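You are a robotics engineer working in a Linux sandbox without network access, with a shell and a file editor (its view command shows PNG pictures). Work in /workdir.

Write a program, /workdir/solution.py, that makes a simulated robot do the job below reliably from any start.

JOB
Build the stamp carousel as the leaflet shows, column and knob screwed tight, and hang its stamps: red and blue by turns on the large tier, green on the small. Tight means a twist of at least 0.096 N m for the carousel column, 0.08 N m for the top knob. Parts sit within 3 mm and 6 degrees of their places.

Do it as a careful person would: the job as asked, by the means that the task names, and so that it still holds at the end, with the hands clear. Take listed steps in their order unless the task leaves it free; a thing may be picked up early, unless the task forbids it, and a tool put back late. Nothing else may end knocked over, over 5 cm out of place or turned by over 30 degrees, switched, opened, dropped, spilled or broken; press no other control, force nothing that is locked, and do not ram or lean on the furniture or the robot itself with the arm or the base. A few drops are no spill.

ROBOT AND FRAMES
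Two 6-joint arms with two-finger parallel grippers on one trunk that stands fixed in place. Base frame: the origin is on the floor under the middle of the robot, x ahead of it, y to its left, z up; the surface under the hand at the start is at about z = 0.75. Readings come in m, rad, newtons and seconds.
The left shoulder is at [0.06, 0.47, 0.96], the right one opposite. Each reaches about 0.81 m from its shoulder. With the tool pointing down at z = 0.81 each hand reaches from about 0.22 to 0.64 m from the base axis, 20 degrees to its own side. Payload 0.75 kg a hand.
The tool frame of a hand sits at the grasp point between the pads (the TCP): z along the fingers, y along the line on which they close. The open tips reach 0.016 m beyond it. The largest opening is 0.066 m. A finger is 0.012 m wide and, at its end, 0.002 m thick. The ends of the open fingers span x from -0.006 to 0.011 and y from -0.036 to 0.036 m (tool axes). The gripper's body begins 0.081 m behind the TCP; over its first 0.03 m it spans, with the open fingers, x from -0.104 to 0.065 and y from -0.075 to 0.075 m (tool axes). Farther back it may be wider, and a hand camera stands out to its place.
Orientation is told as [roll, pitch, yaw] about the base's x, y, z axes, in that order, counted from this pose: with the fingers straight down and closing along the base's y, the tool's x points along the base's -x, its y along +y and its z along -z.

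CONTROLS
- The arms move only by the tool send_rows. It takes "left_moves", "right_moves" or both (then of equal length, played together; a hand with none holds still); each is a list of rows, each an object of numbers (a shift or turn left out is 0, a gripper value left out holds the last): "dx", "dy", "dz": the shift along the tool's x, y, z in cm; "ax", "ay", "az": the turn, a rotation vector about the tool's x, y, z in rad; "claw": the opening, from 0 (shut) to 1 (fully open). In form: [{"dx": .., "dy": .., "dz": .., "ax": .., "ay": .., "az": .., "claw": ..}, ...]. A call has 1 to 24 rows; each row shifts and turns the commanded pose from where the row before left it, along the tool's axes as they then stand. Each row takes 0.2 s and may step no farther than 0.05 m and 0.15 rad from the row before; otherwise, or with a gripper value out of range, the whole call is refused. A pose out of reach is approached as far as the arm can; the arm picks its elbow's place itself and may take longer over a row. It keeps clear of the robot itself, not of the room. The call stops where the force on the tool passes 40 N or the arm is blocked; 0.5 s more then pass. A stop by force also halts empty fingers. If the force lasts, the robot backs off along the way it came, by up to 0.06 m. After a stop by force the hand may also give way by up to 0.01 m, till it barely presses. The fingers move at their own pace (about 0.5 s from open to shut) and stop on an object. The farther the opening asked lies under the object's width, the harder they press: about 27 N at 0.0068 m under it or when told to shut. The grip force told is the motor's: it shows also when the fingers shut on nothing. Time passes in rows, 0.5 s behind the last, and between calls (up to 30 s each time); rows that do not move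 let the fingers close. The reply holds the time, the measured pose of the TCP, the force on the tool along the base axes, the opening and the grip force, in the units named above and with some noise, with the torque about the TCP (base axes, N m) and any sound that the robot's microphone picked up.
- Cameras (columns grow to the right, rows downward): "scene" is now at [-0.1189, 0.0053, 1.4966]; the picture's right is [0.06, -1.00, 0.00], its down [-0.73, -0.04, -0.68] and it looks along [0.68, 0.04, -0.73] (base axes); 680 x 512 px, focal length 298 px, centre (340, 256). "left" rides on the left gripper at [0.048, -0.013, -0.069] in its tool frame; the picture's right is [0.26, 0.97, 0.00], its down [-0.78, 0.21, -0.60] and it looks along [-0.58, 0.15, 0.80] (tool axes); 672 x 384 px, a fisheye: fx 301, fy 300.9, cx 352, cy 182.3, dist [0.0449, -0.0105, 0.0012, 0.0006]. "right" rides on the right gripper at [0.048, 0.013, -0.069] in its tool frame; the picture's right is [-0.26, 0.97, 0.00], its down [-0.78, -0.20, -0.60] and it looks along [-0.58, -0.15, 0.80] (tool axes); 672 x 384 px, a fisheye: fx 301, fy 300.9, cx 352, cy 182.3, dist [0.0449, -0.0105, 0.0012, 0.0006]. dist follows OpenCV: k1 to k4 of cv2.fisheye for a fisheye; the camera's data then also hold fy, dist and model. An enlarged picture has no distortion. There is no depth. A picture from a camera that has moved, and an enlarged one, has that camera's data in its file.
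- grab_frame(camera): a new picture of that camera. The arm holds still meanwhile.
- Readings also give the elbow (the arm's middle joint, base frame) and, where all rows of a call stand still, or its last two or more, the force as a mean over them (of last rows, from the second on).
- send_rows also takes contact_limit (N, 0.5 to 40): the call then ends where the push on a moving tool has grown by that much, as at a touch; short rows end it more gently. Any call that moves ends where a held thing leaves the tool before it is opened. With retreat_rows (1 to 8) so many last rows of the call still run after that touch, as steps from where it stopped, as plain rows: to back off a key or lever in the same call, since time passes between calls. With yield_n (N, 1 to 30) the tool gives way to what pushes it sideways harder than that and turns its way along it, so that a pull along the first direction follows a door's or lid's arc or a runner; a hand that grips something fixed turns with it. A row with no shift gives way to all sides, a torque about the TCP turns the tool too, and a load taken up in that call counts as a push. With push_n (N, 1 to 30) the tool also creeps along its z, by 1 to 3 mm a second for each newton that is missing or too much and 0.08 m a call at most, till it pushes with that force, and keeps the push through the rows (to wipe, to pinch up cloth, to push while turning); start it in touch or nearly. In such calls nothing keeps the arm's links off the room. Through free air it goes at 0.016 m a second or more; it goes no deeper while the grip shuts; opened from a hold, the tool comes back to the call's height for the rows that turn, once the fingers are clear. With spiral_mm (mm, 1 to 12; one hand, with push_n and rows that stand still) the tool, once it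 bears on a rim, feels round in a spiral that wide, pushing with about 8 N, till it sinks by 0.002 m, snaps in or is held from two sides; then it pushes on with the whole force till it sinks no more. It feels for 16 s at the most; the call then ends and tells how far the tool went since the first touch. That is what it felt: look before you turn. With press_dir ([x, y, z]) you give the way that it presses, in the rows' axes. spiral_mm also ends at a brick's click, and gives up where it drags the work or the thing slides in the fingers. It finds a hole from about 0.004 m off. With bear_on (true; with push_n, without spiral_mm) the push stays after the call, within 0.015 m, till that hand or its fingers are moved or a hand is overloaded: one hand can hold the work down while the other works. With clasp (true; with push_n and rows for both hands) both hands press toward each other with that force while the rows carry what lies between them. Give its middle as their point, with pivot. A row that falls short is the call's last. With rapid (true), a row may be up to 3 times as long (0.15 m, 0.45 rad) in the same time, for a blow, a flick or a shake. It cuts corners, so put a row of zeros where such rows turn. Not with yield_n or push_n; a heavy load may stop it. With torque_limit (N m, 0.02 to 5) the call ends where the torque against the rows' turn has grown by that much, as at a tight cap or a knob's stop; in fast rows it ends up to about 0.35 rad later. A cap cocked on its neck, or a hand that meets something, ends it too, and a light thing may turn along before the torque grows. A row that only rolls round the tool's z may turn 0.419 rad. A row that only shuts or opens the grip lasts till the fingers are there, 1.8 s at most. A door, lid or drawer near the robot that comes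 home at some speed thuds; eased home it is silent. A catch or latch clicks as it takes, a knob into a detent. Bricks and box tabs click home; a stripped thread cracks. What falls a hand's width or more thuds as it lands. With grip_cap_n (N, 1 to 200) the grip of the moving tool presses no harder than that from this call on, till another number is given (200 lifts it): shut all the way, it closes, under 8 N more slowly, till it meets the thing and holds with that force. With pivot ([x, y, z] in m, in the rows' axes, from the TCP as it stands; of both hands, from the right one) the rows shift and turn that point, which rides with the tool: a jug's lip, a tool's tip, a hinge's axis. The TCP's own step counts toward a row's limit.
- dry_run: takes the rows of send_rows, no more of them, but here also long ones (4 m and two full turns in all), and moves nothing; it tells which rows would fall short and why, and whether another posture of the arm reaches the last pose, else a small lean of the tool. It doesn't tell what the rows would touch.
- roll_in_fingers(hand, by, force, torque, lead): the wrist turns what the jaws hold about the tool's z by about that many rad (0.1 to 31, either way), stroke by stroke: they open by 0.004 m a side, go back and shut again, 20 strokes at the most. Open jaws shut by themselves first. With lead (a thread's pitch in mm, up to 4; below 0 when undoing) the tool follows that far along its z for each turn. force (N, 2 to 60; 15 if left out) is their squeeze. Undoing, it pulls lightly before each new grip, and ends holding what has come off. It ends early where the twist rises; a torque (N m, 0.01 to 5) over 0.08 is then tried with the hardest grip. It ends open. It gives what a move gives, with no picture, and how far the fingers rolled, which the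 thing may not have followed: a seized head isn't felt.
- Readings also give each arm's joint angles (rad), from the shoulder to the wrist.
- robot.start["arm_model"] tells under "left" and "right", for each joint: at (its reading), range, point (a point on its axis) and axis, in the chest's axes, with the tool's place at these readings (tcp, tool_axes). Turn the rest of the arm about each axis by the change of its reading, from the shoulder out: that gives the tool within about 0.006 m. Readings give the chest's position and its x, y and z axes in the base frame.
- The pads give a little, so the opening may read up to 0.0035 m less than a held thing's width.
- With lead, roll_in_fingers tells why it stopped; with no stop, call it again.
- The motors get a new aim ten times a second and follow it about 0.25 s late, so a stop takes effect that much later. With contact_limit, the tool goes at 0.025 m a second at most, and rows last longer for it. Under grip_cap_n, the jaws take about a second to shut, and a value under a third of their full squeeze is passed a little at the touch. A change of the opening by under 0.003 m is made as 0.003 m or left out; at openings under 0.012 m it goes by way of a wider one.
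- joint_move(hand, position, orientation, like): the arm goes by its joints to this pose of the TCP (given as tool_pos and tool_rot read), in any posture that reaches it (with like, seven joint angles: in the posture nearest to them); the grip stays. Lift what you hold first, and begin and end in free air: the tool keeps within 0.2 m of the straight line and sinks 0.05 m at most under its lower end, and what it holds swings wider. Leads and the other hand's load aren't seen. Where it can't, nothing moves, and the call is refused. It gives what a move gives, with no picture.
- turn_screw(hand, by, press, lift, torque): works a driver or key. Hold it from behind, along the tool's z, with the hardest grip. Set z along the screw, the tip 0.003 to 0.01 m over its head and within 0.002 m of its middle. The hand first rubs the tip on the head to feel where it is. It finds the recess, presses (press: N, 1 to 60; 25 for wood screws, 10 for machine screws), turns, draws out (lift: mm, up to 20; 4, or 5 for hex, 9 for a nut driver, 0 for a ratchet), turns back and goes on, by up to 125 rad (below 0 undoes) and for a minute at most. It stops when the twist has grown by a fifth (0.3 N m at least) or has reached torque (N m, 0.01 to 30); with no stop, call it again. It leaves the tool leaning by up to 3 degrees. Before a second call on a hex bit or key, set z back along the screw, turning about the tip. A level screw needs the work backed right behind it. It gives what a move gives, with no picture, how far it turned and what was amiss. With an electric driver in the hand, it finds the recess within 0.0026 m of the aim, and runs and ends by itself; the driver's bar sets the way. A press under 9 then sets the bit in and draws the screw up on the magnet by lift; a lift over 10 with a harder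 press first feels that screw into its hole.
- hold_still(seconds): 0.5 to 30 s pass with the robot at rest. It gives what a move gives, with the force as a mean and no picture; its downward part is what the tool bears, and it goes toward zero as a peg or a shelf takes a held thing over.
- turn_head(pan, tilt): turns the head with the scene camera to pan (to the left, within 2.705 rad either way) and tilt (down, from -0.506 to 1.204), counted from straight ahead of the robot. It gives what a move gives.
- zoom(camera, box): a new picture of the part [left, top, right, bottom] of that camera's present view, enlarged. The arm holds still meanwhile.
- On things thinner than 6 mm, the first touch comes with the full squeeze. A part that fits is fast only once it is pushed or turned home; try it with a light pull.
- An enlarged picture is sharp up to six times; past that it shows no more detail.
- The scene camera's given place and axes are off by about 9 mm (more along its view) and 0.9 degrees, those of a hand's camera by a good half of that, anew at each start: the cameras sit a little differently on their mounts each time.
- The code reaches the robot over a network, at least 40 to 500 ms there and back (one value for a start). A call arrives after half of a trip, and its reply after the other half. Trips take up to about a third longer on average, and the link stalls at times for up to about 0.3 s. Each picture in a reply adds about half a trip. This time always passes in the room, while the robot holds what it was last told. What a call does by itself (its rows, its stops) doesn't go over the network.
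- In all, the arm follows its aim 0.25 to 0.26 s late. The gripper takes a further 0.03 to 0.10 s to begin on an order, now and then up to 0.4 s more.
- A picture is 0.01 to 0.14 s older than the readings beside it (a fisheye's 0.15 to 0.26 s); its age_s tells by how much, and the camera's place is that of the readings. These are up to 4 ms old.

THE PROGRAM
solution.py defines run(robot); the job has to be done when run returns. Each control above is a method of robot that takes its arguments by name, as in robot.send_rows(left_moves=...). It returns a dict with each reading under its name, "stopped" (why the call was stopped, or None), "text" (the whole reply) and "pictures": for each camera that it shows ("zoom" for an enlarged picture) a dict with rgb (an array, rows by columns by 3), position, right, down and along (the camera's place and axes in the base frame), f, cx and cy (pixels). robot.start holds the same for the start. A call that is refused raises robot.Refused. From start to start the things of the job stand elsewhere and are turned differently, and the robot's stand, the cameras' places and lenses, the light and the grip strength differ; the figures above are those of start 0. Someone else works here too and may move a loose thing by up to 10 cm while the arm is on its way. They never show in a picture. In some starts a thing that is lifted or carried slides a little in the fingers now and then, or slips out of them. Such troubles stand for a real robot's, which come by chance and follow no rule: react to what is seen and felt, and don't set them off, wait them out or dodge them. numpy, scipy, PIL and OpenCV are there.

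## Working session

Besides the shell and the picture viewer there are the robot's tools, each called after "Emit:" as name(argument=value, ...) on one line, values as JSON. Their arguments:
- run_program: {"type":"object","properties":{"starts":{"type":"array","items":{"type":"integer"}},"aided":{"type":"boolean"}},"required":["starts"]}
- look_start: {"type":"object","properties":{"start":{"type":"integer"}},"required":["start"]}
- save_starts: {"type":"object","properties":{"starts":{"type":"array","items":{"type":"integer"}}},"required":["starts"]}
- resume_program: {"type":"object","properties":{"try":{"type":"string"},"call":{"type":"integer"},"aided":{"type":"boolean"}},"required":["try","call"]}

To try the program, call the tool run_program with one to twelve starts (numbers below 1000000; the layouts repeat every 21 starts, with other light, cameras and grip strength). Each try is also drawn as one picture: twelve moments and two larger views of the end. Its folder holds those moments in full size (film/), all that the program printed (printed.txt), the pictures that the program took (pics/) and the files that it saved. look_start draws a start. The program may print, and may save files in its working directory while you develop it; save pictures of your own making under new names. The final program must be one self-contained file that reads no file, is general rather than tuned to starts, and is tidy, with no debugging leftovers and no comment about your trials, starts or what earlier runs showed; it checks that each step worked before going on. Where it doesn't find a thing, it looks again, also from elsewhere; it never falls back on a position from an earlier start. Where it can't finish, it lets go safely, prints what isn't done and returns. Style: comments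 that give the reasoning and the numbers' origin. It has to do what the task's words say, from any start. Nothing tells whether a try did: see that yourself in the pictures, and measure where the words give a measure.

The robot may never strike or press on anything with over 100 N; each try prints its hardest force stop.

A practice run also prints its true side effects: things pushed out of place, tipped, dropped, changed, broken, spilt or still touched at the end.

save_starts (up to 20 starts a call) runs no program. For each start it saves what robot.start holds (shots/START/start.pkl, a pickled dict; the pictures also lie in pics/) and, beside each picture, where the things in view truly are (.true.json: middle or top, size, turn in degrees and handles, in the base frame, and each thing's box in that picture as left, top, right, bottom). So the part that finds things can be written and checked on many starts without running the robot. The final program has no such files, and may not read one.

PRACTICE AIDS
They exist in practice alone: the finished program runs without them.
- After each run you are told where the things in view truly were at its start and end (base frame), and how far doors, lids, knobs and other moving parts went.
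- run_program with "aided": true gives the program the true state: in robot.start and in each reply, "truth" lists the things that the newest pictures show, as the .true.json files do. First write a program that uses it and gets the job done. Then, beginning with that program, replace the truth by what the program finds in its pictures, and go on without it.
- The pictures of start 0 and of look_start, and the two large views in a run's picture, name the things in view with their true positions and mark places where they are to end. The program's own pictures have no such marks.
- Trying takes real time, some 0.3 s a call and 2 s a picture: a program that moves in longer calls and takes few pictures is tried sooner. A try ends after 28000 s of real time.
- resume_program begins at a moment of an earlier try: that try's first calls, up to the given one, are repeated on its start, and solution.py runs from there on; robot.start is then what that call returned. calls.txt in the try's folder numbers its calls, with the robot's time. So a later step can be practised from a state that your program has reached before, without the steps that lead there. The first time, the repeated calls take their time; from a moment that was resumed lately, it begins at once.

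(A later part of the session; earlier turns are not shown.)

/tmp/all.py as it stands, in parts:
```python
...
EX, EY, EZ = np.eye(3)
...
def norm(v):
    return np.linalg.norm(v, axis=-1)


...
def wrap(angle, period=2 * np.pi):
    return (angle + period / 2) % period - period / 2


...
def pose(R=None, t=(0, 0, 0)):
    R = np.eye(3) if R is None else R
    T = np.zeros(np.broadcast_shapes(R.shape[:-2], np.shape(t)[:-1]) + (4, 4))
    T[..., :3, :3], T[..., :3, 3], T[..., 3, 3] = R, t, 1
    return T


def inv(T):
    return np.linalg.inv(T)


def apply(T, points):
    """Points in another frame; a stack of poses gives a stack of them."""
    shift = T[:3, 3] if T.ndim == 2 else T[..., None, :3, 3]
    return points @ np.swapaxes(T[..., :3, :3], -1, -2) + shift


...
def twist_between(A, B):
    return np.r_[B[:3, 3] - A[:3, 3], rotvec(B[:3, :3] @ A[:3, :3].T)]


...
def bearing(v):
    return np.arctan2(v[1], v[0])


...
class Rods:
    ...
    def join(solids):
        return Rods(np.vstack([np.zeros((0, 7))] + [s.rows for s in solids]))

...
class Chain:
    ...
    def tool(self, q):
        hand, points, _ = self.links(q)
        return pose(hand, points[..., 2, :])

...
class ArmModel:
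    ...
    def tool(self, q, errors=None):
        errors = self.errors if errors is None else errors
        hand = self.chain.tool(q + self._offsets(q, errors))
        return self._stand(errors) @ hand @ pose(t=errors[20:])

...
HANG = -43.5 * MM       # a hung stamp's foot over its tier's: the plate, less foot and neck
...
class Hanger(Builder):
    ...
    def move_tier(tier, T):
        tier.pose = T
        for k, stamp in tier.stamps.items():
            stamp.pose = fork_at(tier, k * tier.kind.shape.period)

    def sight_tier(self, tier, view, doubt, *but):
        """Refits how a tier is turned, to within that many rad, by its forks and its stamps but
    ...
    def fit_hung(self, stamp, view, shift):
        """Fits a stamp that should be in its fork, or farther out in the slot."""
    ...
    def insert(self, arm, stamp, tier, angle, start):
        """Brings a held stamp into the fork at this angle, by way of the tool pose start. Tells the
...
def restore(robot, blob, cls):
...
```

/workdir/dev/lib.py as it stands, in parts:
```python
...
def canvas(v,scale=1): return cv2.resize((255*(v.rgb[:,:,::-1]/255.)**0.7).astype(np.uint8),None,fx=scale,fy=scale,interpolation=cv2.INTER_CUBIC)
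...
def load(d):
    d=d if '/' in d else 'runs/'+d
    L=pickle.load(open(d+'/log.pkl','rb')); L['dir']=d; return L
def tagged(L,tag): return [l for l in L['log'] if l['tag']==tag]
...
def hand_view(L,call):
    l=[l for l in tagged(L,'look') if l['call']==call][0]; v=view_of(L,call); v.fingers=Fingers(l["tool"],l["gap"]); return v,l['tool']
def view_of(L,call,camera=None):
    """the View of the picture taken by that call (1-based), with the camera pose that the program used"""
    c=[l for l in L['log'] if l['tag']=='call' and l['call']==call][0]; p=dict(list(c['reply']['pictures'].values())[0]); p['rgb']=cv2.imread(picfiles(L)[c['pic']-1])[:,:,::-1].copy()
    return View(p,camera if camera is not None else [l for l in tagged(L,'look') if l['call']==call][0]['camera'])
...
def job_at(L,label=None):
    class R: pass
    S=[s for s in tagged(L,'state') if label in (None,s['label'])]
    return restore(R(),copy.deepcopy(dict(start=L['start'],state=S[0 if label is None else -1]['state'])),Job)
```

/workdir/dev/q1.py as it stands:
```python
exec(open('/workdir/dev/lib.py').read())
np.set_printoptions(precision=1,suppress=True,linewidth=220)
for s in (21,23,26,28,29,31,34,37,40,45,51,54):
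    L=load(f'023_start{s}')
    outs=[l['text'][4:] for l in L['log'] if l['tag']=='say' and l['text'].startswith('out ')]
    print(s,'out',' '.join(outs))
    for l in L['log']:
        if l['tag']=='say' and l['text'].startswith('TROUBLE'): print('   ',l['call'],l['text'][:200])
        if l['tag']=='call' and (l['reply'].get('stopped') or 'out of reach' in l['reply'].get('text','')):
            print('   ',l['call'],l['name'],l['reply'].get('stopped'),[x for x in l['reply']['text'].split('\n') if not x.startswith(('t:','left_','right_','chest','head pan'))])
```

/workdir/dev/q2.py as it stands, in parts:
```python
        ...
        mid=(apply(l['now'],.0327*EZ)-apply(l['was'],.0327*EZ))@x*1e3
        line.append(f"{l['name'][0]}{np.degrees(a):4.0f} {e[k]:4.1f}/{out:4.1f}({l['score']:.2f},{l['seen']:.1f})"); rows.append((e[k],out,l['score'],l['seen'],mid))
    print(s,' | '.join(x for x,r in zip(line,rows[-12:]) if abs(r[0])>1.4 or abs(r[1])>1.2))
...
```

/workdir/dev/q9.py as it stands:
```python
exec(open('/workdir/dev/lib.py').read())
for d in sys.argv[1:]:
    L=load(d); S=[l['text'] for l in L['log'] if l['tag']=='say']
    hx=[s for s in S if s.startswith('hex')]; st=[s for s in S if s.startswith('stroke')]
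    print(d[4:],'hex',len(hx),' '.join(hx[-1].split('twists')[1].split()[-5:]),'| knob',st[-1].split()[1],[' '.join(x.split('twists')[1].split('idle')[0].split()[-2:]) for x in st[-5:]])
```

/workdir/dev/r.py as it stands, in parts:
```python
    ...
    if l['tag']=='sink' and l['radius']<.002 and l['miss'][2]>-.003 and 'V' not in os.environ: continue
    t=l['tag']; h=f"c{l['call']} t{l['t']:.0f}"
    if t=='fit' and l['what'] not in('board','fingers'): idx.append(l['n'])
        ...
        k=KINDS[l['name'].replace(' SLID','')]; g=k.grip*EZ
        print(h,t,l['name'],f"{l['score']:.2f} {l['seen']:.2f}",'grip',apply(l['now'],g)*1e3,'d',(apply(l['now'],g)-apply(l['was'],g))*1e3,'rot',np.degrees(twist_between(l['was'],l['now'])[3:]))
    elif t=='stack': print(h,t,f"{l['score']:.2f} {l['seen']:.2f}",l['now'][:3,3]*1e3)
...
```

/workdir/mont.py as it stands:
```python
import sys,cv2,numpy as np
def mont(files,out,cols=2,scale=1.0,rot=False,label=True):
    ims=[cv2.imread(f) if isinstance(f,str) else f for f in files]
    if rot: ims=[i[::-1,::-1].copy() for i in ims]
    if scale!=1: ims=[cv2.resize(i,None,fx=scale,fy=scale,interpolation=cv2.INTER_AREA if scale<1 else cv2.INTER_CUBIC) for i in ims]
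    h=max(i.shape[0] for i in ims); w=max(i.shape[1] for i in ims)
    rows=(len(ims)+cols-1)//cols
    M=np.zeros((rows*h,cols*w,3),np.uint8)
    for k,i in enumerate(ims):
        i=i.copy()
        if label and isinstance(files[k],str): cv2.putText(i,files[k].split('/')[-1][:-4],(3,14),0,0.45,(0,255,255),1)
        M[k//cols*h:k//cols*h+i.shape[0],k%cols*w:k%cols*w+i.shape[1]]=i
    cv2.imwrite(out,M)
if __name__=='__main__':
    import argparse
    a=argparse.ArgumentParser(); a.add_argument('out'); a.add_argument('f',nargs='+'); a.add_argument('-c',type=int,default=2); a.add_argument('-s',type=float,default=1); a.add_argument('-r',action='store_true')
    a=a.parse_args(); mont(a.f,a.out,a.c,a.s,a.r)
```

View /tmp/a.png

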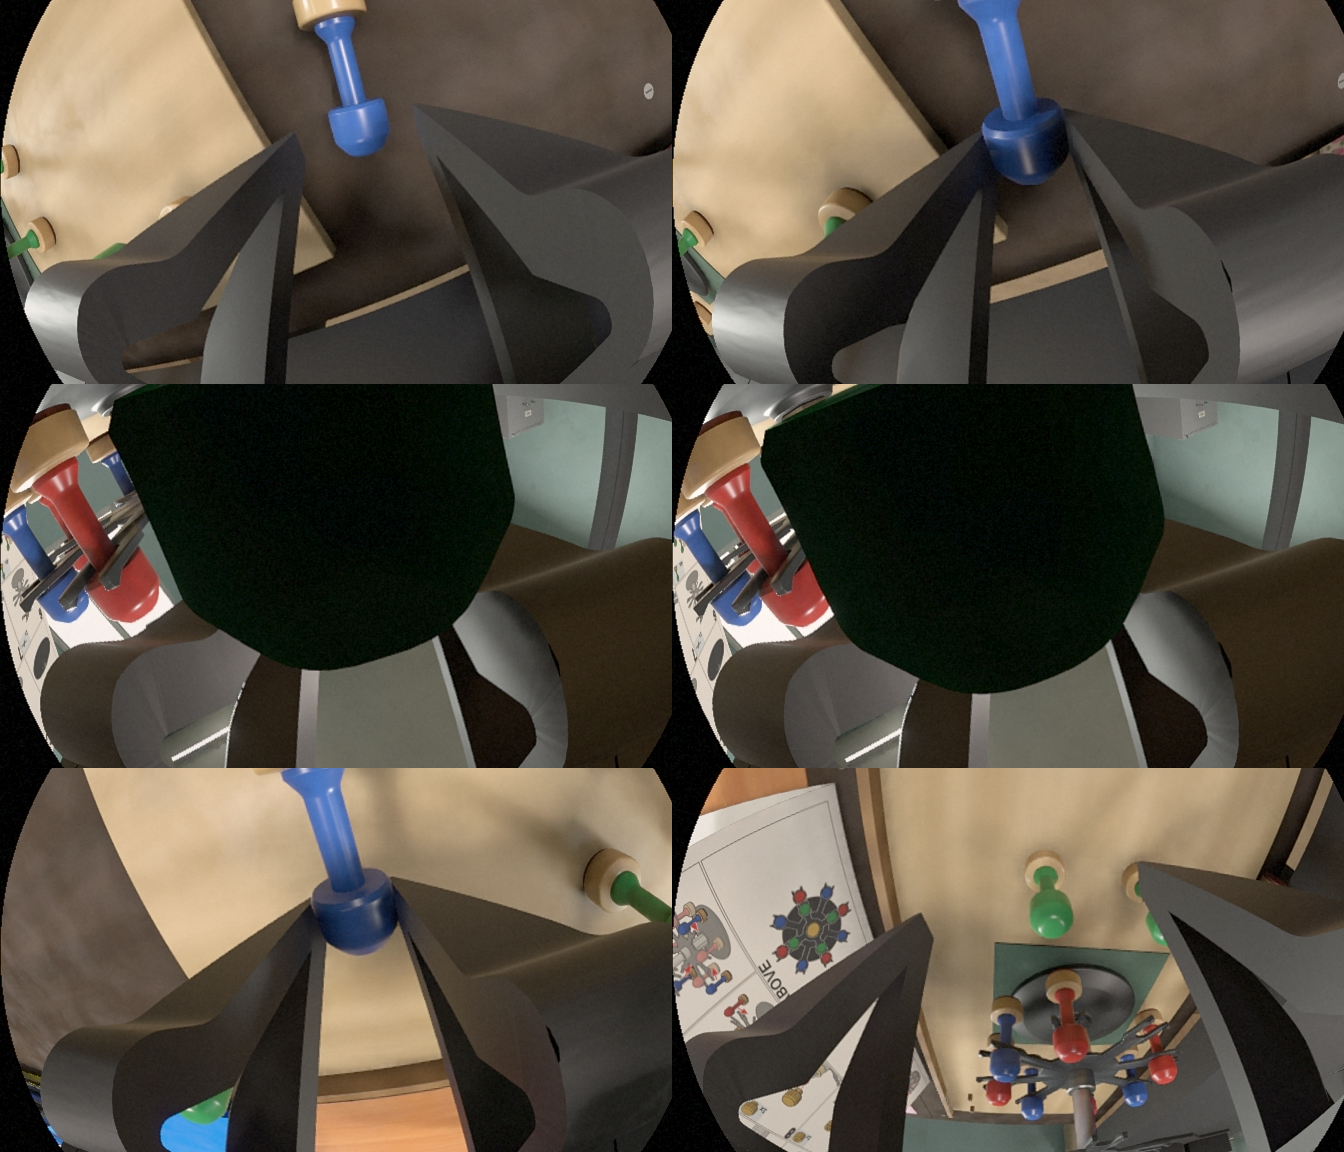

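```bash
cd /workdir && cat > dev/t026.py <<'E'
import numpy as np
# centre, then red,blue alternating x4, then greens
D={
20:((.434,.205),[(.423,.276),(.49,.164),(.502,.217),(.377,.246),(.445,.137),(.392,.149),(.364,.194),(.476,.262),(.426,.249),(.439,.161),(.39,.2),(.477,.211)]),
2122:((.428,.052),[(.446,-.016),(.489,.018),(.361,.034),(.394,-.008),(.41,.119),(.369,.088),(.496,.069),(.463,.113),(.471,.064),(.386,.042),(.441,.01),(.417,.094)]),
4204:((.378,.151),[(.4,.085),(.316,.185),(.312,.13),(.347,.089),(.357,.218),(.411,.213),(.444,.173),(.44,.12),(.336,.136),(.419,.164),(.392,.108),(.363,.192)]),
6306:((.427,.101),[(.445,.033),(.463,.162),(.36,.084),(.392,.041),(.495,.119),(.487,.066),(.411,.169),(.368,.137),(.416,.144),(.385,.09),(.438,.059),(.47,.112)]),
8411:((.421,.156),[(.491,.169),(.46,.214),(.352,.142),(.382,.098),(.408,.225),(.362,.195),(.435,.088),(.479,.118),(.409,.199),(.463,.166),(.43,.113),(.376,.146)]),
10514:((.423,.198),[(.405,.267),(.459,.259),(.352,.18),(.387,.137),(.491,.214),(.483,.162),(.439,.13),(.361,.235),(.466,.208),(.432,.155),(.381,.187),(.413,.24)]),
12615:((.424,.052),[(.43,-.018),(.38,-.002),(.354,.045),(.477,.008),(.417,.121),(.467,.107),(.493,.059),(.37,.097),(.418,.096),(.429,.009),(.38,.048)]),
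14717:((.421,.199),[(.352,.183),(.459,.26),(.404,.267),(.385,.14),(.439,.132),(.36,.237),(.489,.217),(.481,.163),(.464,.208),(.413,.243),(.431,.156),(.378,.19)]),
18900:((.433,.149),[(.424,.218),(.475,.206),(.442,.08),(.39,.093),(.504,.157),(.489,.107),(.363,.139),(.377,.19),(.389,.142),(.427,.192),(.438,.105),(.475,.154)]),
21010:((.382,.202),[(.399,.135),(.441,.164),(.314,.186),(.345,.143),(.449,.219),(.323,.24),(.365,.27),(.42,.262),(.427,.211),(.391,.159),(.34,.191),(.372,.244)]),
23102:((.418,.208),[(.489,.219),(.46,.263),(.406,.276),(.377,.151),(.349,.197),(.362,.249),(.429,.138),(.473,.165),(.412,.251),(.462,.213),(.375,.201),(.423,.164)])}
def report(D):
  for s,(c,P) in D.items():
    P=np.array(P)*1e3; c=np.array(c)*1e3
    R=np.r_[[70]*8,[44]*(len(P)-8)]
    for _ in range(5):
        d=P-c; r=np.linalg.norm(d,axis=1); e=r-R; w=1/(1+(e/1.)**2)
        c=c+np.linalg.lstsq(d/r[:,None]*w[:,None],e*w,rcond=None)[0]
    ang=np.degrees(np.arctan2(d[:,1],d[:,0]))
    red=np.angle(np.exp(4j*np.radians(ang[0:8:2])).mean())/4; gr=np.angle(np.exp(4j*np.radians(ang[8:])).mean())/4; bl=np.angle(np.exp(4j*np.radians(ang[1:8:2])).mean())/4
    w=lambda x:(np.degrees(x)+45)%90-45
    print(s,'out',e.round(1),'green-red %.1f blue-red %.1f'%(w(gr-red),w(bl-red)))
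if __name__=='__main__': report(D)
E
python3 dev/t026.py; python3 - <<'E'
s=open('/workdir/dev/q1.py').read()
s=s.replace("for s in (21,23,26,28,29,31,34,37,40,45,51,54):\n    L=load(f'023_start{s}')","for s in sorted(glob.glob(f'runs/{sys.argv[1]}_start*')):\n    L=load(s)")
open('/workdir/dev/q1.py','w').write(s)
E
python3 dev/q1.py 026 | cut -c1-250; python3 dev/q9.py $(cd runs; ls -d 026*)
```

```text
20 out [ 1.2  0.2 -0.5 -0.6 -0.5  0.1  0.4  0.7  0.1  0.9 -0.2 -0.1] green-red -1.4 blue-red 44.5
2122 out [ 0.1 -0.8  0.  -0.8 -0.3 -0.2 -0.6  0.1  0.  -0.2 -0.3 -0.3] green-red 0.5 blue-red -44.7
4204 out [-0.   0.1 -1.2 -0.7 -0.2  0.3  0.  -0.1  0.2 -0.5  1.6 -0.7] green-red 0.9 blue-red 44.5
6306 out [ 0.5  0.3 -0.3  0.  -0.2 -0.8 -0.4 -0.6  0.2  0.  -0.4 -0.2] green-red 0.2 blue-red -44.9
8411 out [ 1.8  0.  -0.2 -0.2 -0.2  0.  -0.2  0.   0.2 -0.3  0.4  1.5] green-red 2.3 blue-red -44.7
10514 out [ 1.2  0.6  3.4  1.  -0.3 -0.  -0.   2.2  0.   0.1 -0.4 -1. ] green-red -0.6 blue-red -44.6
12615 out [ 0.5 -0.4 -0.  -0.6 -0.9 -0.1 -0.3 -0.2  0.1 -0.4 -0.2] green-red 1.1 blue-red -44.7
14717 out [ 1.   1.4 -0.4 -0.4 -0.2  1.6  0.2  0.2 -0.2  0.2  0.6  0.1] green-red -2.5 blue-red 44.2
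18900 out [-0.   1.4 -0.8  0.   1.9  0.1  0.3 -0.7  0.1 -0.2 -0.1 -1.3] green-red 0.2 blue-red -44.1
21010 out [-0.6  0.1  0.2  0.1 -1.2  0.3 -0.2  0.6  1.5  0.2 -0.2 -1.1] green-red -1.1 blue-red 43.6
23102 out [ 1.7 -0.5 -0.3 -0.1  0.1  0.   0.2 -0.8  0.1  0.1 -0.2 -0.4] green-red -1.7 blue-red 44.0
runs/026_start10514 out 1.4 1.4 -1.1 -0.7 0.2 -0.3 0.4 1.9 0.0 -0.4 -1.3 -1.3 -0.9
runs/026_start12615 out -0.4 -0.4 -0.4 -0.9 -0.7 -0.1 -0.3 0.4 1.8 0.4 -1.1 0.6 -0.2
    653 send_rows stopped in row 6 (left hand): the held thing left the tool; the commanded pose is now the measured one ["left joints allow a turn about the tool's z of: [3.316, -2.618]", 'stopped in row 6 (left hand): the held thing left the tool; 
    653 TROUBLE Trouble('the left arm was stopped on its way')['step', 'hang', 'insert', 'carry', 'travel', 'follow']
runs/026_start14717 out 0.3 -0.3 -2.2 1.4 0.8 -0.3 -0.6 0.1 0.3 -1.1 -0.4 0.6
runs/026_start16818 out -1.0 -0.3 -0.9 -0.6 0.7 -0.2 -0.3
    737 send_rows stopped in row 5 (right hand): the held thing left the tool; the commanded pose is now the measured one ["right joints allow a turn about the tool's z of: [5.061, -1.047]", 'stopped in row 5 (right hand): the held thing left the too
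    737 TROUBLE Trouble('the right arm was stopped on its way')['step', 'hang', 'insert', 'carry', 'travel', 'follow']
    748 send_rows None ["right hand out of reach, approached as far as the arm can: row 6 (row 6: the arm would meet the robot's body; short by 0.006 m and 0.0 rad)", "right joints allow a turn about the tool's z of: [0.349, 0.0]"]
    748 TROUBLE Trouble('the right arm was stopped on its way')['step', 'hang', 'pick', 'move', 'follow']
    767 TROUBLE Trouble("the blue stamp isn't to be seen in the fingers")['step', 'hang', 'insert', 'find_held']
    796 TROUBLE Trouble("the blue stamp isn't to be seen in the fingers")['step', 'hang', 'insert', 'find_held']
    818 TROUBLE Trouble("the blue stamp isn't to be seen in the fingers")['step', 'hang', 'insert', 'find_held']
    840 TROUBLE Trouble("the blue stamp isn't to be seen in the fingers")['step', 'hang', 'insert', 'find_held']
    860 send_rows stopped in row 23 (right hand): the held thing left the tool; the commanded pose is now the measured one ["right joints allow a turn about the tool's z of: [4.538, -1.396]", 'stopped in row 23 (right hand): the held thing left the t
    860 TROUBLE Trouble('the right arm was stopped on its way')['step', 'hang', 'insert', 'carry', 'travel', 'follow']
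    898 TROUBLE Trouble("the blue stamp can't be got at")['step', 'hang', 'prepare', 'lose']
runs/026_start18900 out -0.4 -0.1 -0.5 1.2 1.9 0.0 0.2 -0.4 -0.1 0.9 -0.3 -1.3 -0.3
    51 TROUBLE Trouble("the knob isn't where it was")['step', 'build', 'make_room', 'relocate', 'pick', 'find_resting', 'lose']
runs/026_start20 out 1.5 0.2 -0.1 -1.9 -1.3 -0.5 -0.4 0.1 0.1 -0.6 -0.2 -0.6
    60 send_rows stopped in row 9 (left hand): the held thing left the tool; the commanded pose is now the measured one ["left joints allow a turn about the tool's z of: [1.047, -4.887]", 'stopped in row 9 (left hand): the held thing left the tool; t
    60 TROUBLE Trouble('the left arm was stopped on its way')['step', 'build', 'make_room', 'relocate', 'set_down', 'carry', 'travel', 'follow']
runs/026_start21010 out -0.2 -1.5 -0.4 -0.4 -0.5 0.7 -0.0 0.3 -0.7 0.9 -0.4
    198 send_rows stopped in row 11 (left hand): the held thing left the tool; the commanded pose is now the measured one ["left joints allow a turn about the tool's z of: [4.189, -1.745]", 'heard: thud', 'stopped in row 11 (left hand): the held thin
    198 TROUBLE Trouble('the left arm was stopped on its way')['step', 'build', 'thread', 'line_up', 'carry', 'travel', 'follow']
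    939 TROUBLE Trouble("the green stamp doesn't hang in its fork")['step', 'hang', 'lose']
runs/026_start2122 out -0.6 0.2 -0.9 -0.3 -0.1 -0.2 0.3 -0.7 -0.9 1.6 -0.5 0.2 0.3
runs/026_start23102 out 0.3 2.8 0.1 0.4 0.3 -1.2 -0.0 -0.9 -1.1 -1.0 -0.5 -0.3 -1.3
    292 TROUBLE Rethink('the bush rests otherwise than thought')['step', 'build', 'thread', 'pick', 'find_resting']
runs/026_start4204 out -1.3 -0.3 0.7 -0.5 -0.8 1.0 -0.2 0.3 -0.3 -0.5 0.6 0.7
    243 TROUBLE Trouble('the sleeve has swung in the fingers')['step', 'build', 'thread', 'pick', 'find_held']
runs/026_start6306 out -1.0 0.2 -0.7 -1.1 -0.8 -0.4 0.0 -0.2 -0.4 -0.7 -0.1 -1.1
runs/026_start8411 out 0.3 -1.3 0.4 -0.4 0.5 -0.5 2.0 -0.3 -0.3 2.8 -1.2 0.0 -1.8 -0.4
    291 TROUBLE Trouble("the sleeve isn't on its seat")['step', 'build', 'thread', 'check_seat', 'lose']
start10514 hex 1 0.22 0.22 0.18 0.21 0.53] | knob 36.1 ['0.02 0.12]', '[0.21]', '[0.26]', '[0.3]', '[0.26]']
start12615 hex 1 0.16 0.17 0.17 0.19 0.28] | knob 36.2 ['0.03 0.13]', '[0.32]', '[0.39]', '[0.34]', '[0.35]']
start14717 hex 1 0.2 0.19 0.22 0.2 0.46] | knob 36.1 ['-0. 0.23]', '[0.36]', '[0.32]', '[0.41]', '[0.4]']
start16818 hex 1 0.07 0.16 0.18 0.17 0.37] | knob 37.7 ['0.02 0.17]', '[0.31]', '[0.31]', '[0.31]', '[0.38]']
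start18900 hex 1 0.19 0.17 0.21 0.27 0.43] | knob 36.1 ['0.01 0.12]', '[0.43]', '[0.32]', '[0.39]', '[0.34]']
start20 hex 1 0.17 0.18 0.26 0.28 0.41] | knob 36.1 ['-0.02 0.12]', '[0.34]', '[0.35]', '[0.3]', '[0.37]']
start21010 hex 1 0.21 -0.04 0.2 0.2 0.36] | knob 36.1 ['0.07 0.15]', '[0.29]', '[0.29]', '[0.27]', '[0.3]']
start2122 hex 1 0.19 0.16 0.16 0.15 0.49] | knob 36.7 ['0.08 0.28]', '[0.2]', '[0.25]', '[0.22]', '[0.22]']
start23102 hex 1 0.16 0.2 0.2 0.21 0.28] | knob 36.1 ['0.06 0.16]', '[0.23]', '[0.2]', '[0.21]', '[0.17]']
start4204 hex 1 0.17 0.19 0.15 0.13 0.35] | knob 36.5 ['[0.46]', '[0.42]', '[0.41]', '[0.51]', '[0.37]']
start6306 hex 1 0.21 0.24 0.21 0.19 0.33] | knob 38.9 ['0.05 0.25]', '[0.29]', '[0.35]', '[0.31]', '[0.28]']
start8411 hex 1 0.16 0.14 0.2 0.2 0.32] | knob 36.1 ['0.02 0.17]', '[0.16]', '[0.17]', '[0.15]', '[0.18]']
```

```bash
cd /workdir && cat > /tmp/q.py <<'E'
exec(open('/workdir/dev/lib.py').read())
L=load('026_start16818')
b=job_at(L,'stock853'); a=b.arms[1]
for l in L['log']:
    if l['tag']=='sent' and l['call'] in (737,860): T=a.model.tool(l['q']); print(l['call'],T[:3,3]*1e3,T[:3,2])
print([(p.kind.name,(p.middle*1e3).round()) for p in b.loose])
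ims=[]
for c in (866,):
    v=view_of(L,c); ims.append(canvas(v))
for c in (869,871,890,895):
    v,T=hand_view(L,c); ims.append(cv2.copyMakeBorder(canvas(v),64,64,4,4,0))
mont(ims,'/tmp/a.png',2,1)
E
python3 /tmp/q.py
```

```text
737 [  17.71 -411.21  151.69] [-0.14  0.47 -0.87]
860 [ -75.3  -140.6   103.11] [-0.7   0.59 -0.39]
[('green stamp', array([ -21., -142.,   33.])), ('green stamp', array([  45., -142.,   33.])), ('green stamp', array([ -78., -293.,   33.])), ('green stamp', array([  74., -323.,   33.])), ('blue stamp', array([   5., -250.,   12.]))]Traceback (most recent call last):
  File "/tmp/q.py", line 11, in <module>
    v,T=hand_view(L,c); ims.append(cv2.copyMakeBorder(canvas(v),64,64,4,4,0))
        ~~~~~~~~~^^^^^
  File "<string>", line 29, in hand_view
IndexError: list index out of range
```

View /tmp/a.png

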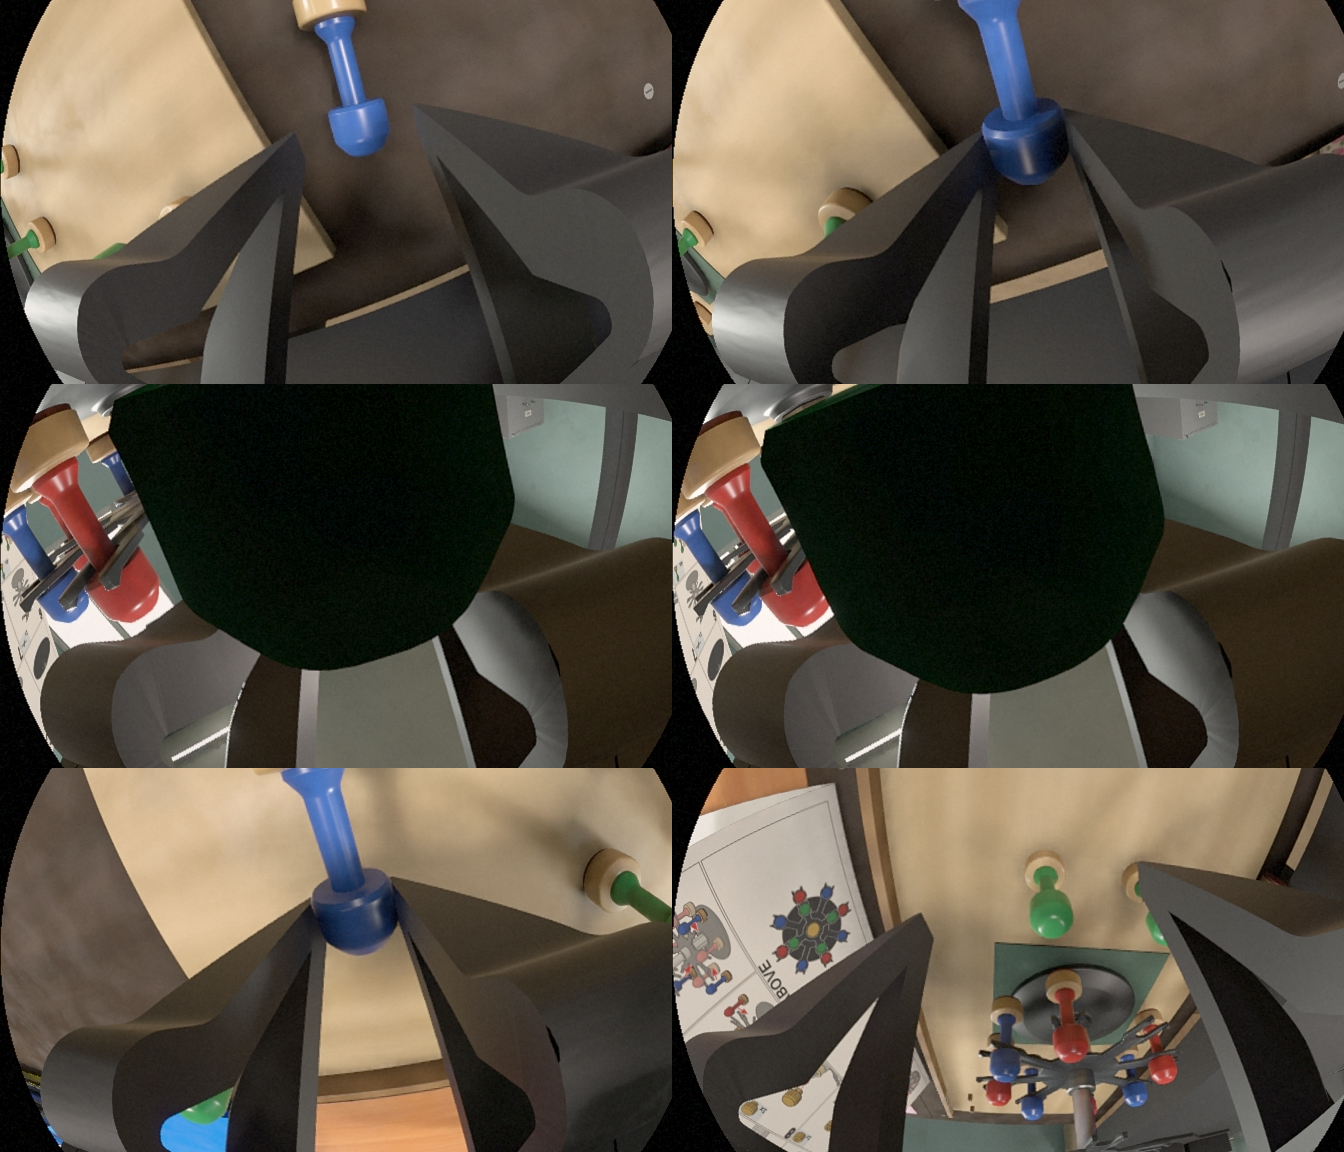

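```bash
cd /workdir
cat > /tmp/q.py <<'E'
exec(open('/workdir/dev/lib.py').read())
sys.path.insert(0,'dev'); import t026
np.set_printoptions(precision=1,suppress=True,linewidth=220)
for s,(c,P) in t026.D.items():
    L=load(f'026_start{s}'); S=tagged(L,'state')[-1]; b=job_at(L,S['label'])
    P=np.array(P)*1e3; c=np.array(c)*1e3; R=np.r_[[70]*8,[44]*(len(P)-8)]
    for _ in range(5):
        d=P-c; r=np.linalg.norm(d,axis=1); e=r-R; w=1/(1+(e/1.)**2)
        c=c+np.linalg.lstsq(d/r[:,None]*w[:,None],e*w,rcond=None)[0]
    ang=np.arctan2(d[:,1],d[:,0])
    ls=[l for l in L['log'] if l['tag']=='resting' and l['call']==S['call'] and 'stamp' in l['name']]
    ls0=[l['text'][4:] for l in L['log'] if l['tag']=='say' and l['text'].startswith('out ')]
    rows=[]
    for l in ls:
        x=l['was'][:3,0]; out=(apply(l['now'],-HANG*EZ)-apply(l['was'],-HANG*EZ))@x*1e3; mid=(apply(l['now'],.033*EZ)-apply(l['was'],.033*EZ))@x*1e3
        a=bearing(inv(b.base)[:3,:3]@x); g=l['name'].startswith('green')
        k=np.argmin(np.abs(wrap(ang-a))+10*((R<50)!=g))
        rows.append((l['name'][0],np.degrees(a),e[k] if abs(wrap(ang[k]-a))<.3 else np.nan,out,mid,l['score'],l['seen']))
    print(s,' | '.join(f'{n}{a:.0f} T{t:.1f} S{o:.1f} ({sn:.1f})' for n,a,t,o,m,sc,sn in rows))
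E
python3 /tmp/q.py; python3 dev/r.py 026_start10514 560 960 | grep -v "settle" | grep "out\|fork\|pushed\|STATE\|plan" | cut -c1-150 | head -90
```

```text
20 r99 T1.2 S1.0 (0.8) | r-171 T0.4 S0.1 (1.0) | r-81 T-0.5 S-0.1 (1.0) | r9 T-0.5 S-0.1 (0.3) | b-36 T0.2 S0.9 (0.4) | b54 T0.7 S-0.4 (0.4) | b-126 T0.1 S-0.2 (1.0) | b144 T-0.6 S-0.7 (1.0) | g-81 T0.9 S0.2 (1.0) | g9 T-0.1 S0.5 (0.4) | g99 T0.1 S0.3 (1.0) | g-171 T-0.2 S-0.9 (1.0)
2122 r-166 T0.0 S-0.7 (1.0) | r-76 T0.1 S0.4 (0.8) | r14 T-0.6 S0.1 (0.3) | r104 T-0.3 S0.0 (1.0) | b-31 T-0.8 S-6.6 (0.5) | b149 T-0.2 S-0.3 (1.0) | b59 T0.1 S0.1 (0.4) | b-121 T-0.8 S-0.7 (1.0) | g14 T0.0 S-0.1 (0.3) | g104 T-0.3 S-1.4 (1.0) | g-76 T-0.3 S0.3 (1.0) | g-166 T-0.2 S-0.1 (1.0)
4204 r-162 T-1.2 S-0.6 (1.0) | r-72 T-0.0 S-0.5 (0.9) | r18 T0.0 S1.0 (0.1) | r108 T-0.2 S-0.1 (0.9) | b63 T0.3 S-1.1 (0.3) | b153 T0.1 S1.5 (1.0) | b-27 T-0.1 S5.6 (0.3) | b-117 T-0.7 S-0.2 (1.0) | g-161 T0.2 S-0.3 (1.0) | g109 T-0.7 S0.5 (1.0) | g19 T-0.5 S0.9 (0.2) | g-71 T1.6 S0.4 (1.0)
6306 r-166 T-0.3 S-0.4 (1.0) | r-76 T0.5 S0.1 (0.9) | r104 T-0.4 S-0.1 (1.0) | r14 T-0.2 S-0.1 (0.2) | b-31 T-0.8 S-0.6 (0.3) | b59 T0.3 S-0.2 (0.3) | b149 T-0.6 S-0.1 (1.0) | b-121 T0.0 S0.1 (1.0) | g15 T-0.2 S0.3 (0.2) | g105 T0.2 S-0.3 (1.0) | g-165 T0.0 S-0.0 (1.0) | g-75 T-0.4 S-0.3 (1.0)
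8411 r12 T1.8 S0.4 (0.2) | r-78 T-0.2 S-0.1 (0.9) | r-168 T-0.2 S0.2 (1.0) | r102 T-0.2 S0.2 (0.9) | b147 T0.0 S-0.0 (1.0) | b57 T0.0 S-2.3 (0.3) | b-33 T0.0 S-0.4 (0.3) | b-123 T-0.2 S0.3 (1.0) | g14 T-0.3 S0.9 (0.1) | g-166 T1.5 S0.9 (1.0) | g104 T0.2 S-0.1 (1.0) | g-76 T0.4 S0.2 (1.0)
10514 r104 T1.2 S1.9 (0.9) | r-166 T3.4 S2.6 (1.0) | r-76 T-0.0 S-0.4 (0.9) | r14 T-0.3 S0.3 (0.1) | b-31 T-0.0 S-3.3 (0.4) | b59 T0.6 S2.1 (0.3) | b149 T2.2 S2.1 (1.0) | b-121 T1.0 S0.3 (1.0) | g-76 T0.1 S-0.6 (1.0) | g14 T0.0 S-0.3 (0.1) | g104 T-1.0 S-0.1 (1.0) | g-166 T-0.4 S0.1 (1.0)
12615 r-174 T-0.0 S-0.5 (1.0) | r-84 T0.5 S-0.1 (0.9) | r6 T-0.3 S-0.9 (0.1) | r96 T-0.9 S-0.2 (0.9) | b51 T-0.1 S0.1 (0.3) | b141 T-0.2 S-0.1 (1.0) | b-39 T-0.6 S-0.1 (0.3) | b-129 T-0.4 S-0.4 (1.0) | g97 T0.1 S-0.2 (1.0) | g7 Tnan S-0.6 (0.2) | g-173 T-0.2 S-0.1 (1.0) | g-83 T-0.4 S-0.2 (1.0)
14717 r104 T-0.4 S-0.7 (0.8) | r-166 T1.0 S0.5 (1.0) | r-76 T-0.2 S-0.2 (0.9) | r14 T0.2 S0.2 (0.1) | b149 T1.6 S1.7 (1.0) | b59 T1.4 S1.7 (0.4) | b-31 T0.2 S-0.2 (0.3) | b-121 T-0.4 S-0.2 (1.0) | g102 T0.2 S0.9 (1.0) | g-168 T0.1 S0.2 (1.0) | g12 T-0.2 S0.5 (0.2) | g-78 T0.6 S0.5 (1.0)
18900 r98 T-0.0 S0.3 (0.9) | r-172 T0.3 S-0.3 (1.0) | r-82 T-0.8 S-0.4 (0.9) | r8 T1.9 S2.6 (0.2) | b-37 T0.1 S-0.6 (0.3) | b53 T1.4 S1.3 (0.2) | b143 T-0.7 S-0.3 (1.0) | b-127 T0.0 S-0.5 (1.0) | g8 T-1.3 S-0.1 (0.2) | g98 T-0.2 S0.1 (1.0) | g-172 T0.1 S-0.2 (1.0) | g-82 T-0.1 S-0.6 (1.0)
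21010 r-167 T0.2 S-0.3 (1.0) | r-77 T-0.6 S-0.5 (0.9) | r13 T-1.2 S-0.1 (0.2) | r103 T-0.2 S-0.3 (0.8) | b148 T0.3 S-0.2 (1.0) | b58 T0.6 S1.8 (0.4) | b-32 T0.1 S1.2 (0.3) | b-122 T0.1 S0.1 (1.0) | g-78 T0.2 S-0.7 (1.0) | g12 T1.5 S1.7 (0.3) | g102 T-1.1 S-0.1 (1.0) | g-168 T-0.2 S-0.9 (1.0)
23102 r-82 T0.2 S0.5 (1.0) | r8 T1.7 S1.6 (0.3) | r98 T-0.3 S-0.3 (0.8) | r-172 T0.1 S-0.4 (1.0) | b143 T0.0 S-0.1 (1.0) | b53 T-0.5 S-8.4 (0.4) | b-37 T-0.8 S-0.4 (0.4) | b-127 T-0.1 S-0.4 (1.0) | g-82 T-0.4 S-0.5 (1.0) | g8 T0.1 S2.4 (0.4) | g98 T0.1 S-0.1 (1.0) | g-172 T-0.2 S-0.6 (1.0)
c589 t1366 STATE step7
c590 t1366 plan red stamp right 1.3 lean 36
c590 t1366 fork 5 aside 0.26 cost 0.71
c610 t1415 in fork, miss [-0.1 -0.4 -2.5]
c613 t1419 out 1.4
c613 t1419 STATE step8
c613 t1419 plan red stamp right 1.3 lean 36
c613 t1419 fork 7 aside -1.31 cost inf
c622 t1464 pushed large tier by -1.31 of -1.31 with left cost 0.78
c623 t1464 fork 7 aside -0.02 cost 0.65
c642 t1512 in fork, miss [-1.6  1.8  0.5]
c645 t1516 out 1.4
c645 t1516 STATE step9
c645 t1516 plan red stamp right 1.3 lean 36
c645 t1516 fork 1 aside -1.61 cost inf
c656 t1572 pushed large tier by -1.61 of -1.61 with left cost 1.13
c657 t1572 fork 1 aside 0.09 cost 0.65
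c674 t1614 in fork, miss [ 1.7 -2.5 -3. ]
c677 t1618 out -1.1
c677 t1618 STATE step10
c677 t1618 plan red stamp right 1.3 lean 36
c677 t1618 fork 3 aside -1.46 cost inf
c686 t1666 pushed large tier by -1.46 of -1.46 with left cost 0.91
c687 t1666 fork 3 aside -0.03 cost 0.65
c706 t1716 in fork, miss [-1.1 -0.2 -0.7]
c709 t1720 out -0.7
c709 t1720 STATE step11
c709 t1720 plan blue stamp right 1.3 lean 36
c709 t1720 fork 2 aside 0.74 cost 0.90
c729 t1762 in fork, miss [ 1.8 -0.9  2.7]
c732 t1766 out 0.2
c732 t1766 STATE step12
c732 t1766 plan blue stamp right 1.3 lean 36
c732 t1766 fork 4 aside -0.91 cost inf
c736 t1786 pushed large tier by -0.91 of -0.91 with right cost 0.96
c737 t1786 fork 4 aside -0.03 cost 0.65
c751 t1816 in fork, miss [ 0.8  0.3 -3.1]
c754 t1820 out -0.3
c754 t1820 STATE step13
c754 t1820 plan blue stamp right 1.3 lean 36
c754 t1820 fork 6 aside -1.59 cost inf
c763 t1869 pushed large tier by -1.59 of -1.59 with left cost 1.11
c764 t1869 fork 6 aside -0.02 cost 0.65
c781 t1912 in fork, miss [ 0.4 -0.1 -2.3]
c784 t1916 out 0.4
c784 t1916 STATE step14
c784 t1916 plan blue stamp right 1.3 lean 36
c784 t1916 fork 0 aside -1.58 cost inf
c793 t1965 pushed large tier by -1.58 of -1.58 with left cost 1.09
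c794 t1965 fork 0 aside -0.01 cost 0.64
c813 t2011 in fork, miss [ 2.   0.1 -0.5]
c816 t2015 out 1.9
c821 t2025 in fork, miss [ 1.2  0.5 -2. ]
c824 t2029 out 0.0
c824 t2029 STATE step15
c824 t2029 plan green stamp left 1.2 lean 20
c824 t2029 fork 2 aside 0.09 cost 0.50
c841 t2074 in fork, miss [ 1.4 -0.9 -0.4]
c844 t2078 out -0.4
c844 t2078 STATE step16
c844 t2078 plan green stamp left 1.2 lean 20
c844 t2078 fork 3 aside -1.46 cost 0.51
c849 t2102 pushed small tier by -1.46 of -1.46 with left cost 0.53
c850 t2102 fork 3 aside -0.02 cost 0.50
c862 t2132 in fork, miss [ 0.5 -0.4 -0.5]
c865 t2136 out -1.3
c865 t2136 STATE step17
c865 t2136 plan green stamp left 1.4 lean 20
c865 t2136 fork 0 aside -1.61 cost 0.52
c870 t2160 pushed small tier by -1.61 of -1.61 with left cost 0.54
c871 t2160 fork 0 aside 0.02 cost 0.50
c885 t2204 in fork, miss [-0.2 -1.1 -0.7]
c888 t2208 out -1.3
c888 t2208 STATE step18
c888 t2208 plan green stamp right 1.4 lean 42
c888 t2208 fork 1 aside 0.19 cost 0.66
c908 t2254 in fork, miss [ 2.8 -1.6 -3.5]
c911 t2257 out -0.9
c911 t2257 STATE step19
c914 t2270 pushed small tier by -0.52 of -0.52 with right cost 0.67
c918 t2282 pushed small tier by -0.16 of -0.16 with right cost 0.67
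c922 t2294 pushed small tier by 0.08 of 0.08 with right cost 0.64
c923 t2294 STATE step19
c932 t2308 STATE stock932
```

```bash
cd /workdir && cat > dev/b_creep.py <<'E'
exec(open('/workdir/dev/lib.py').read())
for run in sys.argv[1:]:
    L=load(run); log=L['log']; print(run); lab=None; last=''
    for i,l in enumerate(log):
        if l['tag']=='state': lab=l
        if l['tag']=='say' and l['text'].startswith(('pushed','out ','TROUBLE')): last+=' '+l['text'].replace('pushed ','').split(' of ')[0][:40]+(' '+l['text'].split('with ')[1][0] if 'with ' in l['text'] else '')
        if l['tag']=='look' and l['arm']=='scene' and lab and len(lab['state']['stack'])==7 and lab['state']['stack'][2]['stamps']:
            rs=[x for x in log[i:i+12] if x['tag']=='resting' and x['call']==l['call'] and 'tier' in x['name']]
            if not rs: continue
            class R: pass
            b=restore(R(),copy.deepcopy(dict(start=L['start'],state=lab['state'])),Job)
            v=view_of(L,l['call']); s=''
            for r in rs[:2]:
                tier=b.stack[2 if 'large' in r['name'] else 4]; b.move_tier(tier,pose(r['now'][:3,:3],tier.pose[:3,3]))
            for tier in (b.stack[2],b.stack[4]):
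                if not tier.stamps: continue
                sh=b.sight_tier(tier,v,.05)
                for k,st in tier.stamps.items():
                    f=b.fit_hung(st,v,sh); out=(apply(f.pose,-HANG*EZ)-apply(st.pose,-HANG*EZ)-sh)@st.pose[:3,0]*1e3
                    s+=f' {st.kind.name[0]}{k}:'+(f'{out:4.1f}' if f.seen>.7 and f.score>.7 else '   .')
            print(f"c{l['call']}",s,' <-',last,flush=True); last=''
E
(python3 dev/b_creep.py 026_start10514 026_start14717 > /tmp/o1 2>&1 &  python3 dev/b_creep.py 026_start18900 023_start34 026_start8411 > /tmp/o2 2>&1; wait); cat /tmp/o1 /tmp/o2
```

```text
026_start10514
c623  r5: 1.5  <-  out 1.4 large tier by -1.31 l
c657  r5:   . r7:   .  <-  out 1.4 large tier by -1.61 l
c687  r5: 2.2 r7: 3.6 r1:-0.5  <-  out -1.1 large tier by -1.46 l
c737  r5:   . r7:   . r1:-0.1 r3:   . b2:-0.0  <-  out -0.7 out 0.2 large tier by -0.91 r
c764  r5: 1.1 r7: 3.3 r1:   . r3:-0.3 b2: 1.0 b4: 1.1  <-  out -0.3 large tier by -1.59 l
c794  r5: 1.8 r7: 2.8 r1:-0.4 r3:   . b2: 0.5 b4: 1.7 b6: 2.1  <-  out 0.4 large tier by -1.58 l
c850  r5: 2.0 r7: 2.8 r1:-0.5 r3:   . b2: 0.4 b4: 1.8 b6: 2.1 b0: 0.2 g2: 0.1  <-  out 1.9 out 0.0 out -0.4 small tier by -1.46 l
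c871  r5: 2.1 r7: 3.3 r1:-0.6 r3:   . b2: 0.1 b4: 1.5 b6: 2.6 b0: 0.4 g2:-0.2 g3: 0.5  <-  out -1.3 small tier by -1.61 l
Traceback (most recent call last):
  File "/workdir/dev/b_creep.py", line 17, in <module>
    sh=b.sight_tier(tier,v,.05)
  File "/tmp/all.py", line 2207, in sight_tier
    raise Trouble(f"the {tier.kind.name} isn't to be seen")
Trouble: the large tier isn't to be seen
026_start18900
c623  r6:-0.2  <-  TROUBLE Trouble("the knob isn't where it out -0.4 large tier by -1.33 r
c652  r6: 0.0 r0: 0.1  <-  out -0.1 large tier by -1.59 l
c688  r6: 0.5 r0: 0.2 r2: 0.1  <-  out -0.5 large tier by -1.57 l
c743  r6:   . r0:   . r2: 0.2 r4:   . b3: 0.0  <-  out 1.2 out 1.9 out 0.0 large tier by -0.84 r
c775  r6:-0.7 r0: 0.4 r2:   . r4: 1.2 b3: 0.2 b5: 0.6  <-  out 0.2 large tier by -1.59 l
c804  r6: 0.2 r0:-0.4 r2:-0.4 r4:   . b3: 0.0 b5: 1.2 b7:-0.4  <-  out -0.4 large tier by -1.62 l
c853  r6: 0.2 r0:-0.4 r2:-0.4 r4:   . b3: 0.0 b5: 1.4 b7:-0.3 b1:-0.5 g2:   .  <-  out -0.1 out 0.9 small tier by -1.18 l
c896  r6: 0.1 r0: 0.0 r2:-0.4 r4:   . b3: 0.0 b5:   . b7:-0.3 b1:-0.6 g2:-0.6 g3:-0.3 g0:-0.4  <-  out -0.3 out -1.3 small tier by -1.31 l
c918  r6: 0.2 r0:-0.3 r2:-0.4 r4:   . b3:   . b5:   . b7:-0.3 b1:-0.6 g2:   . g3: 0.1 g0:-0.4 g1:-0.7  <-  out -0.3 small tier by 0.73 r
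c927  r6: 0.3 r0:-0.3 r2:-0.4 r4:   . b3:   . b5:   . b7:-0.3 b1:-0.6 g2:   . g3: 0.1 g0:-0.2 g1:-0.7  <- 
023_start34
Traceback (most recent call last):
  File "/workdir/dev/b_creep.py", line 17, in <module>
    sh=b.sight_tier(tier,v,.05)
  File "/tmp/all.py", line 2207, in sight_tier
    raise Trouble(f"the {tier.kind.name} isn't to be seen")
Trouble: the large tier isn't to be seen
```

```bash
cd /workdir && cat > /tmp/q.py <<'E'
exec(open('/workdir/dev/lib.py').read())
np.set_printoptions(precision=1,suppress=True,linewidth=220)
L=load('026_start10514'); ims=[]
for c in (613,645,677,754,784,824):
    v,T=hand_view(L,c); im=canvas(v,2)[0:500,350:1050]; cv2.putText(im,str(c),(5,20),0,.7,(0,255,255),2); ims.append(im)
    for l in L['log']:
        if l['tag']=='resting' and l['call']==c: print(c,l['name'],f"{l['score']:.2f} {l['seen']:.2f}",(l['now']-l['was'])[:3,3]*1e3,np.degrees(twist_between(l['was'],l['now'])[3:]), 'eye',v.eye*1e3)
mont(ims,'/tmp/a.png',2,1)
E
python3 /tmp/q.py; python3 dev/r.py 026_start10514 624 646 | cut -c1-170;  python3 /tmp/q.py >/dev/null
```

```text
613 large tier 0.77 0.50 [-0.3  0.3 -0.5] [-0.   0.  -0.4] eye [-116.2 -141.   141.3]
613 red stamp 0.86 1.00 [-1.1 -0.8  0.2] [ 0.3  0.1 -0. ] eye [-116.2 -141.   141.3]
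645 large tier 0.70 0.58 [-1.  -0.2 -0.2] [ 0.  -0.   0.7] eye [ -95.9 -155.6  138.9]
645 red stamp 0.87 1.00 [-0.3 -1.2  0. ] [ 0.2 -0.1  0. ] eye [ -95.9 -155.6  138.9]
677 large tier 0.69 0.62 [-0.6 -0.2 -0.1] [-0.   0.  -1.4] eye [-115.4 -135.2  144.8]
677 red stamp 0.85 0.92 [ 0.2  1.5 -0. ] [ 0.4 -0.2 -0. ] eye [-115.4 -135.2  144.8]
754 large tier 0.67 0.66 [-1.3 -2.   0.5] [ 0.  -0.   0.5] eye [ -98.5 -151.2  151.3]
754 blue stamp 0.86 0.91 [-0.3  0.5 -0.3] [ 0.  0. -0.] eye [ -98.5 -151.2  151.3]
784 large tier 0.62 0.63 [-2.1 -1.2  0.3] [-0.   0.  -0.4] eye [-100.5 -151.2  143.8]
784 blue stamp 0.88 0.95 [ 0.1 -0.6 -0. ] [-0.1 -0.1  0. ] eye [-100.5 -151.2  143.8]
824 large tier 0.63 0.61 [-0.1  1.1 -0.6] [-0.   0.  -0.7] eye [-102.  -150.4  145.1]
824 blue stamp 0.86 1.00 [ 0.4 -0.6  0.3] [-0.4  0.1 -0. ] eye [-102.  -150.4  145.1]
c628 t1480 resting red stamp 0.91 0.58 grip [  34.4 -266.5   55.4] d [ 0.   1.7 -0.1] rot [0. 0. 0.]
c633 t1489 gripped red stamp gap 20.5 miss [ 0.8 -0.7  0.6]
c635 t1491 held red stamp 0.76 0.91 grip [-0.  -0.5 10.9] d [-1.8 -0.5  0.8] rot [ 0.1 -0.2 -0.1]
c637 t1500 held red stamp 0.78 0.93 grip [-0.3 -0.2 10.3] d [-0.3  0.3 -0.6] rot [ 0.   0.9 -0. ]
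c637 t1500 resting large tier 0.69 0.53 grip [-8.7 -2.8 82.3] d [-2.3 -0.5  0.3] rot [ 0.  -0.   0.2]
c642 t1512 in fork, miss [-1.6  1.8  0.5]
c645 t1516 resting large tier 0.70 0.58 grip [-7.4 -2.5 81.8] d [-1.  -0.2 -0.2] rot [ 0.  -0.   0.7]
c645 t1516 resting red stamp 0.87 1.00 grip [-37.9 -67.   81.8] d [-0.4 -1.4  0. ] rot [ 0.2 -0.1  0. ]
c645 t1516 out 1.4
c645 t1516 STATE step9
c645 t1516 plan red stamp right 1.3 lean 36
c645 t1516 fork 1 aside -1.61 cost inf
```

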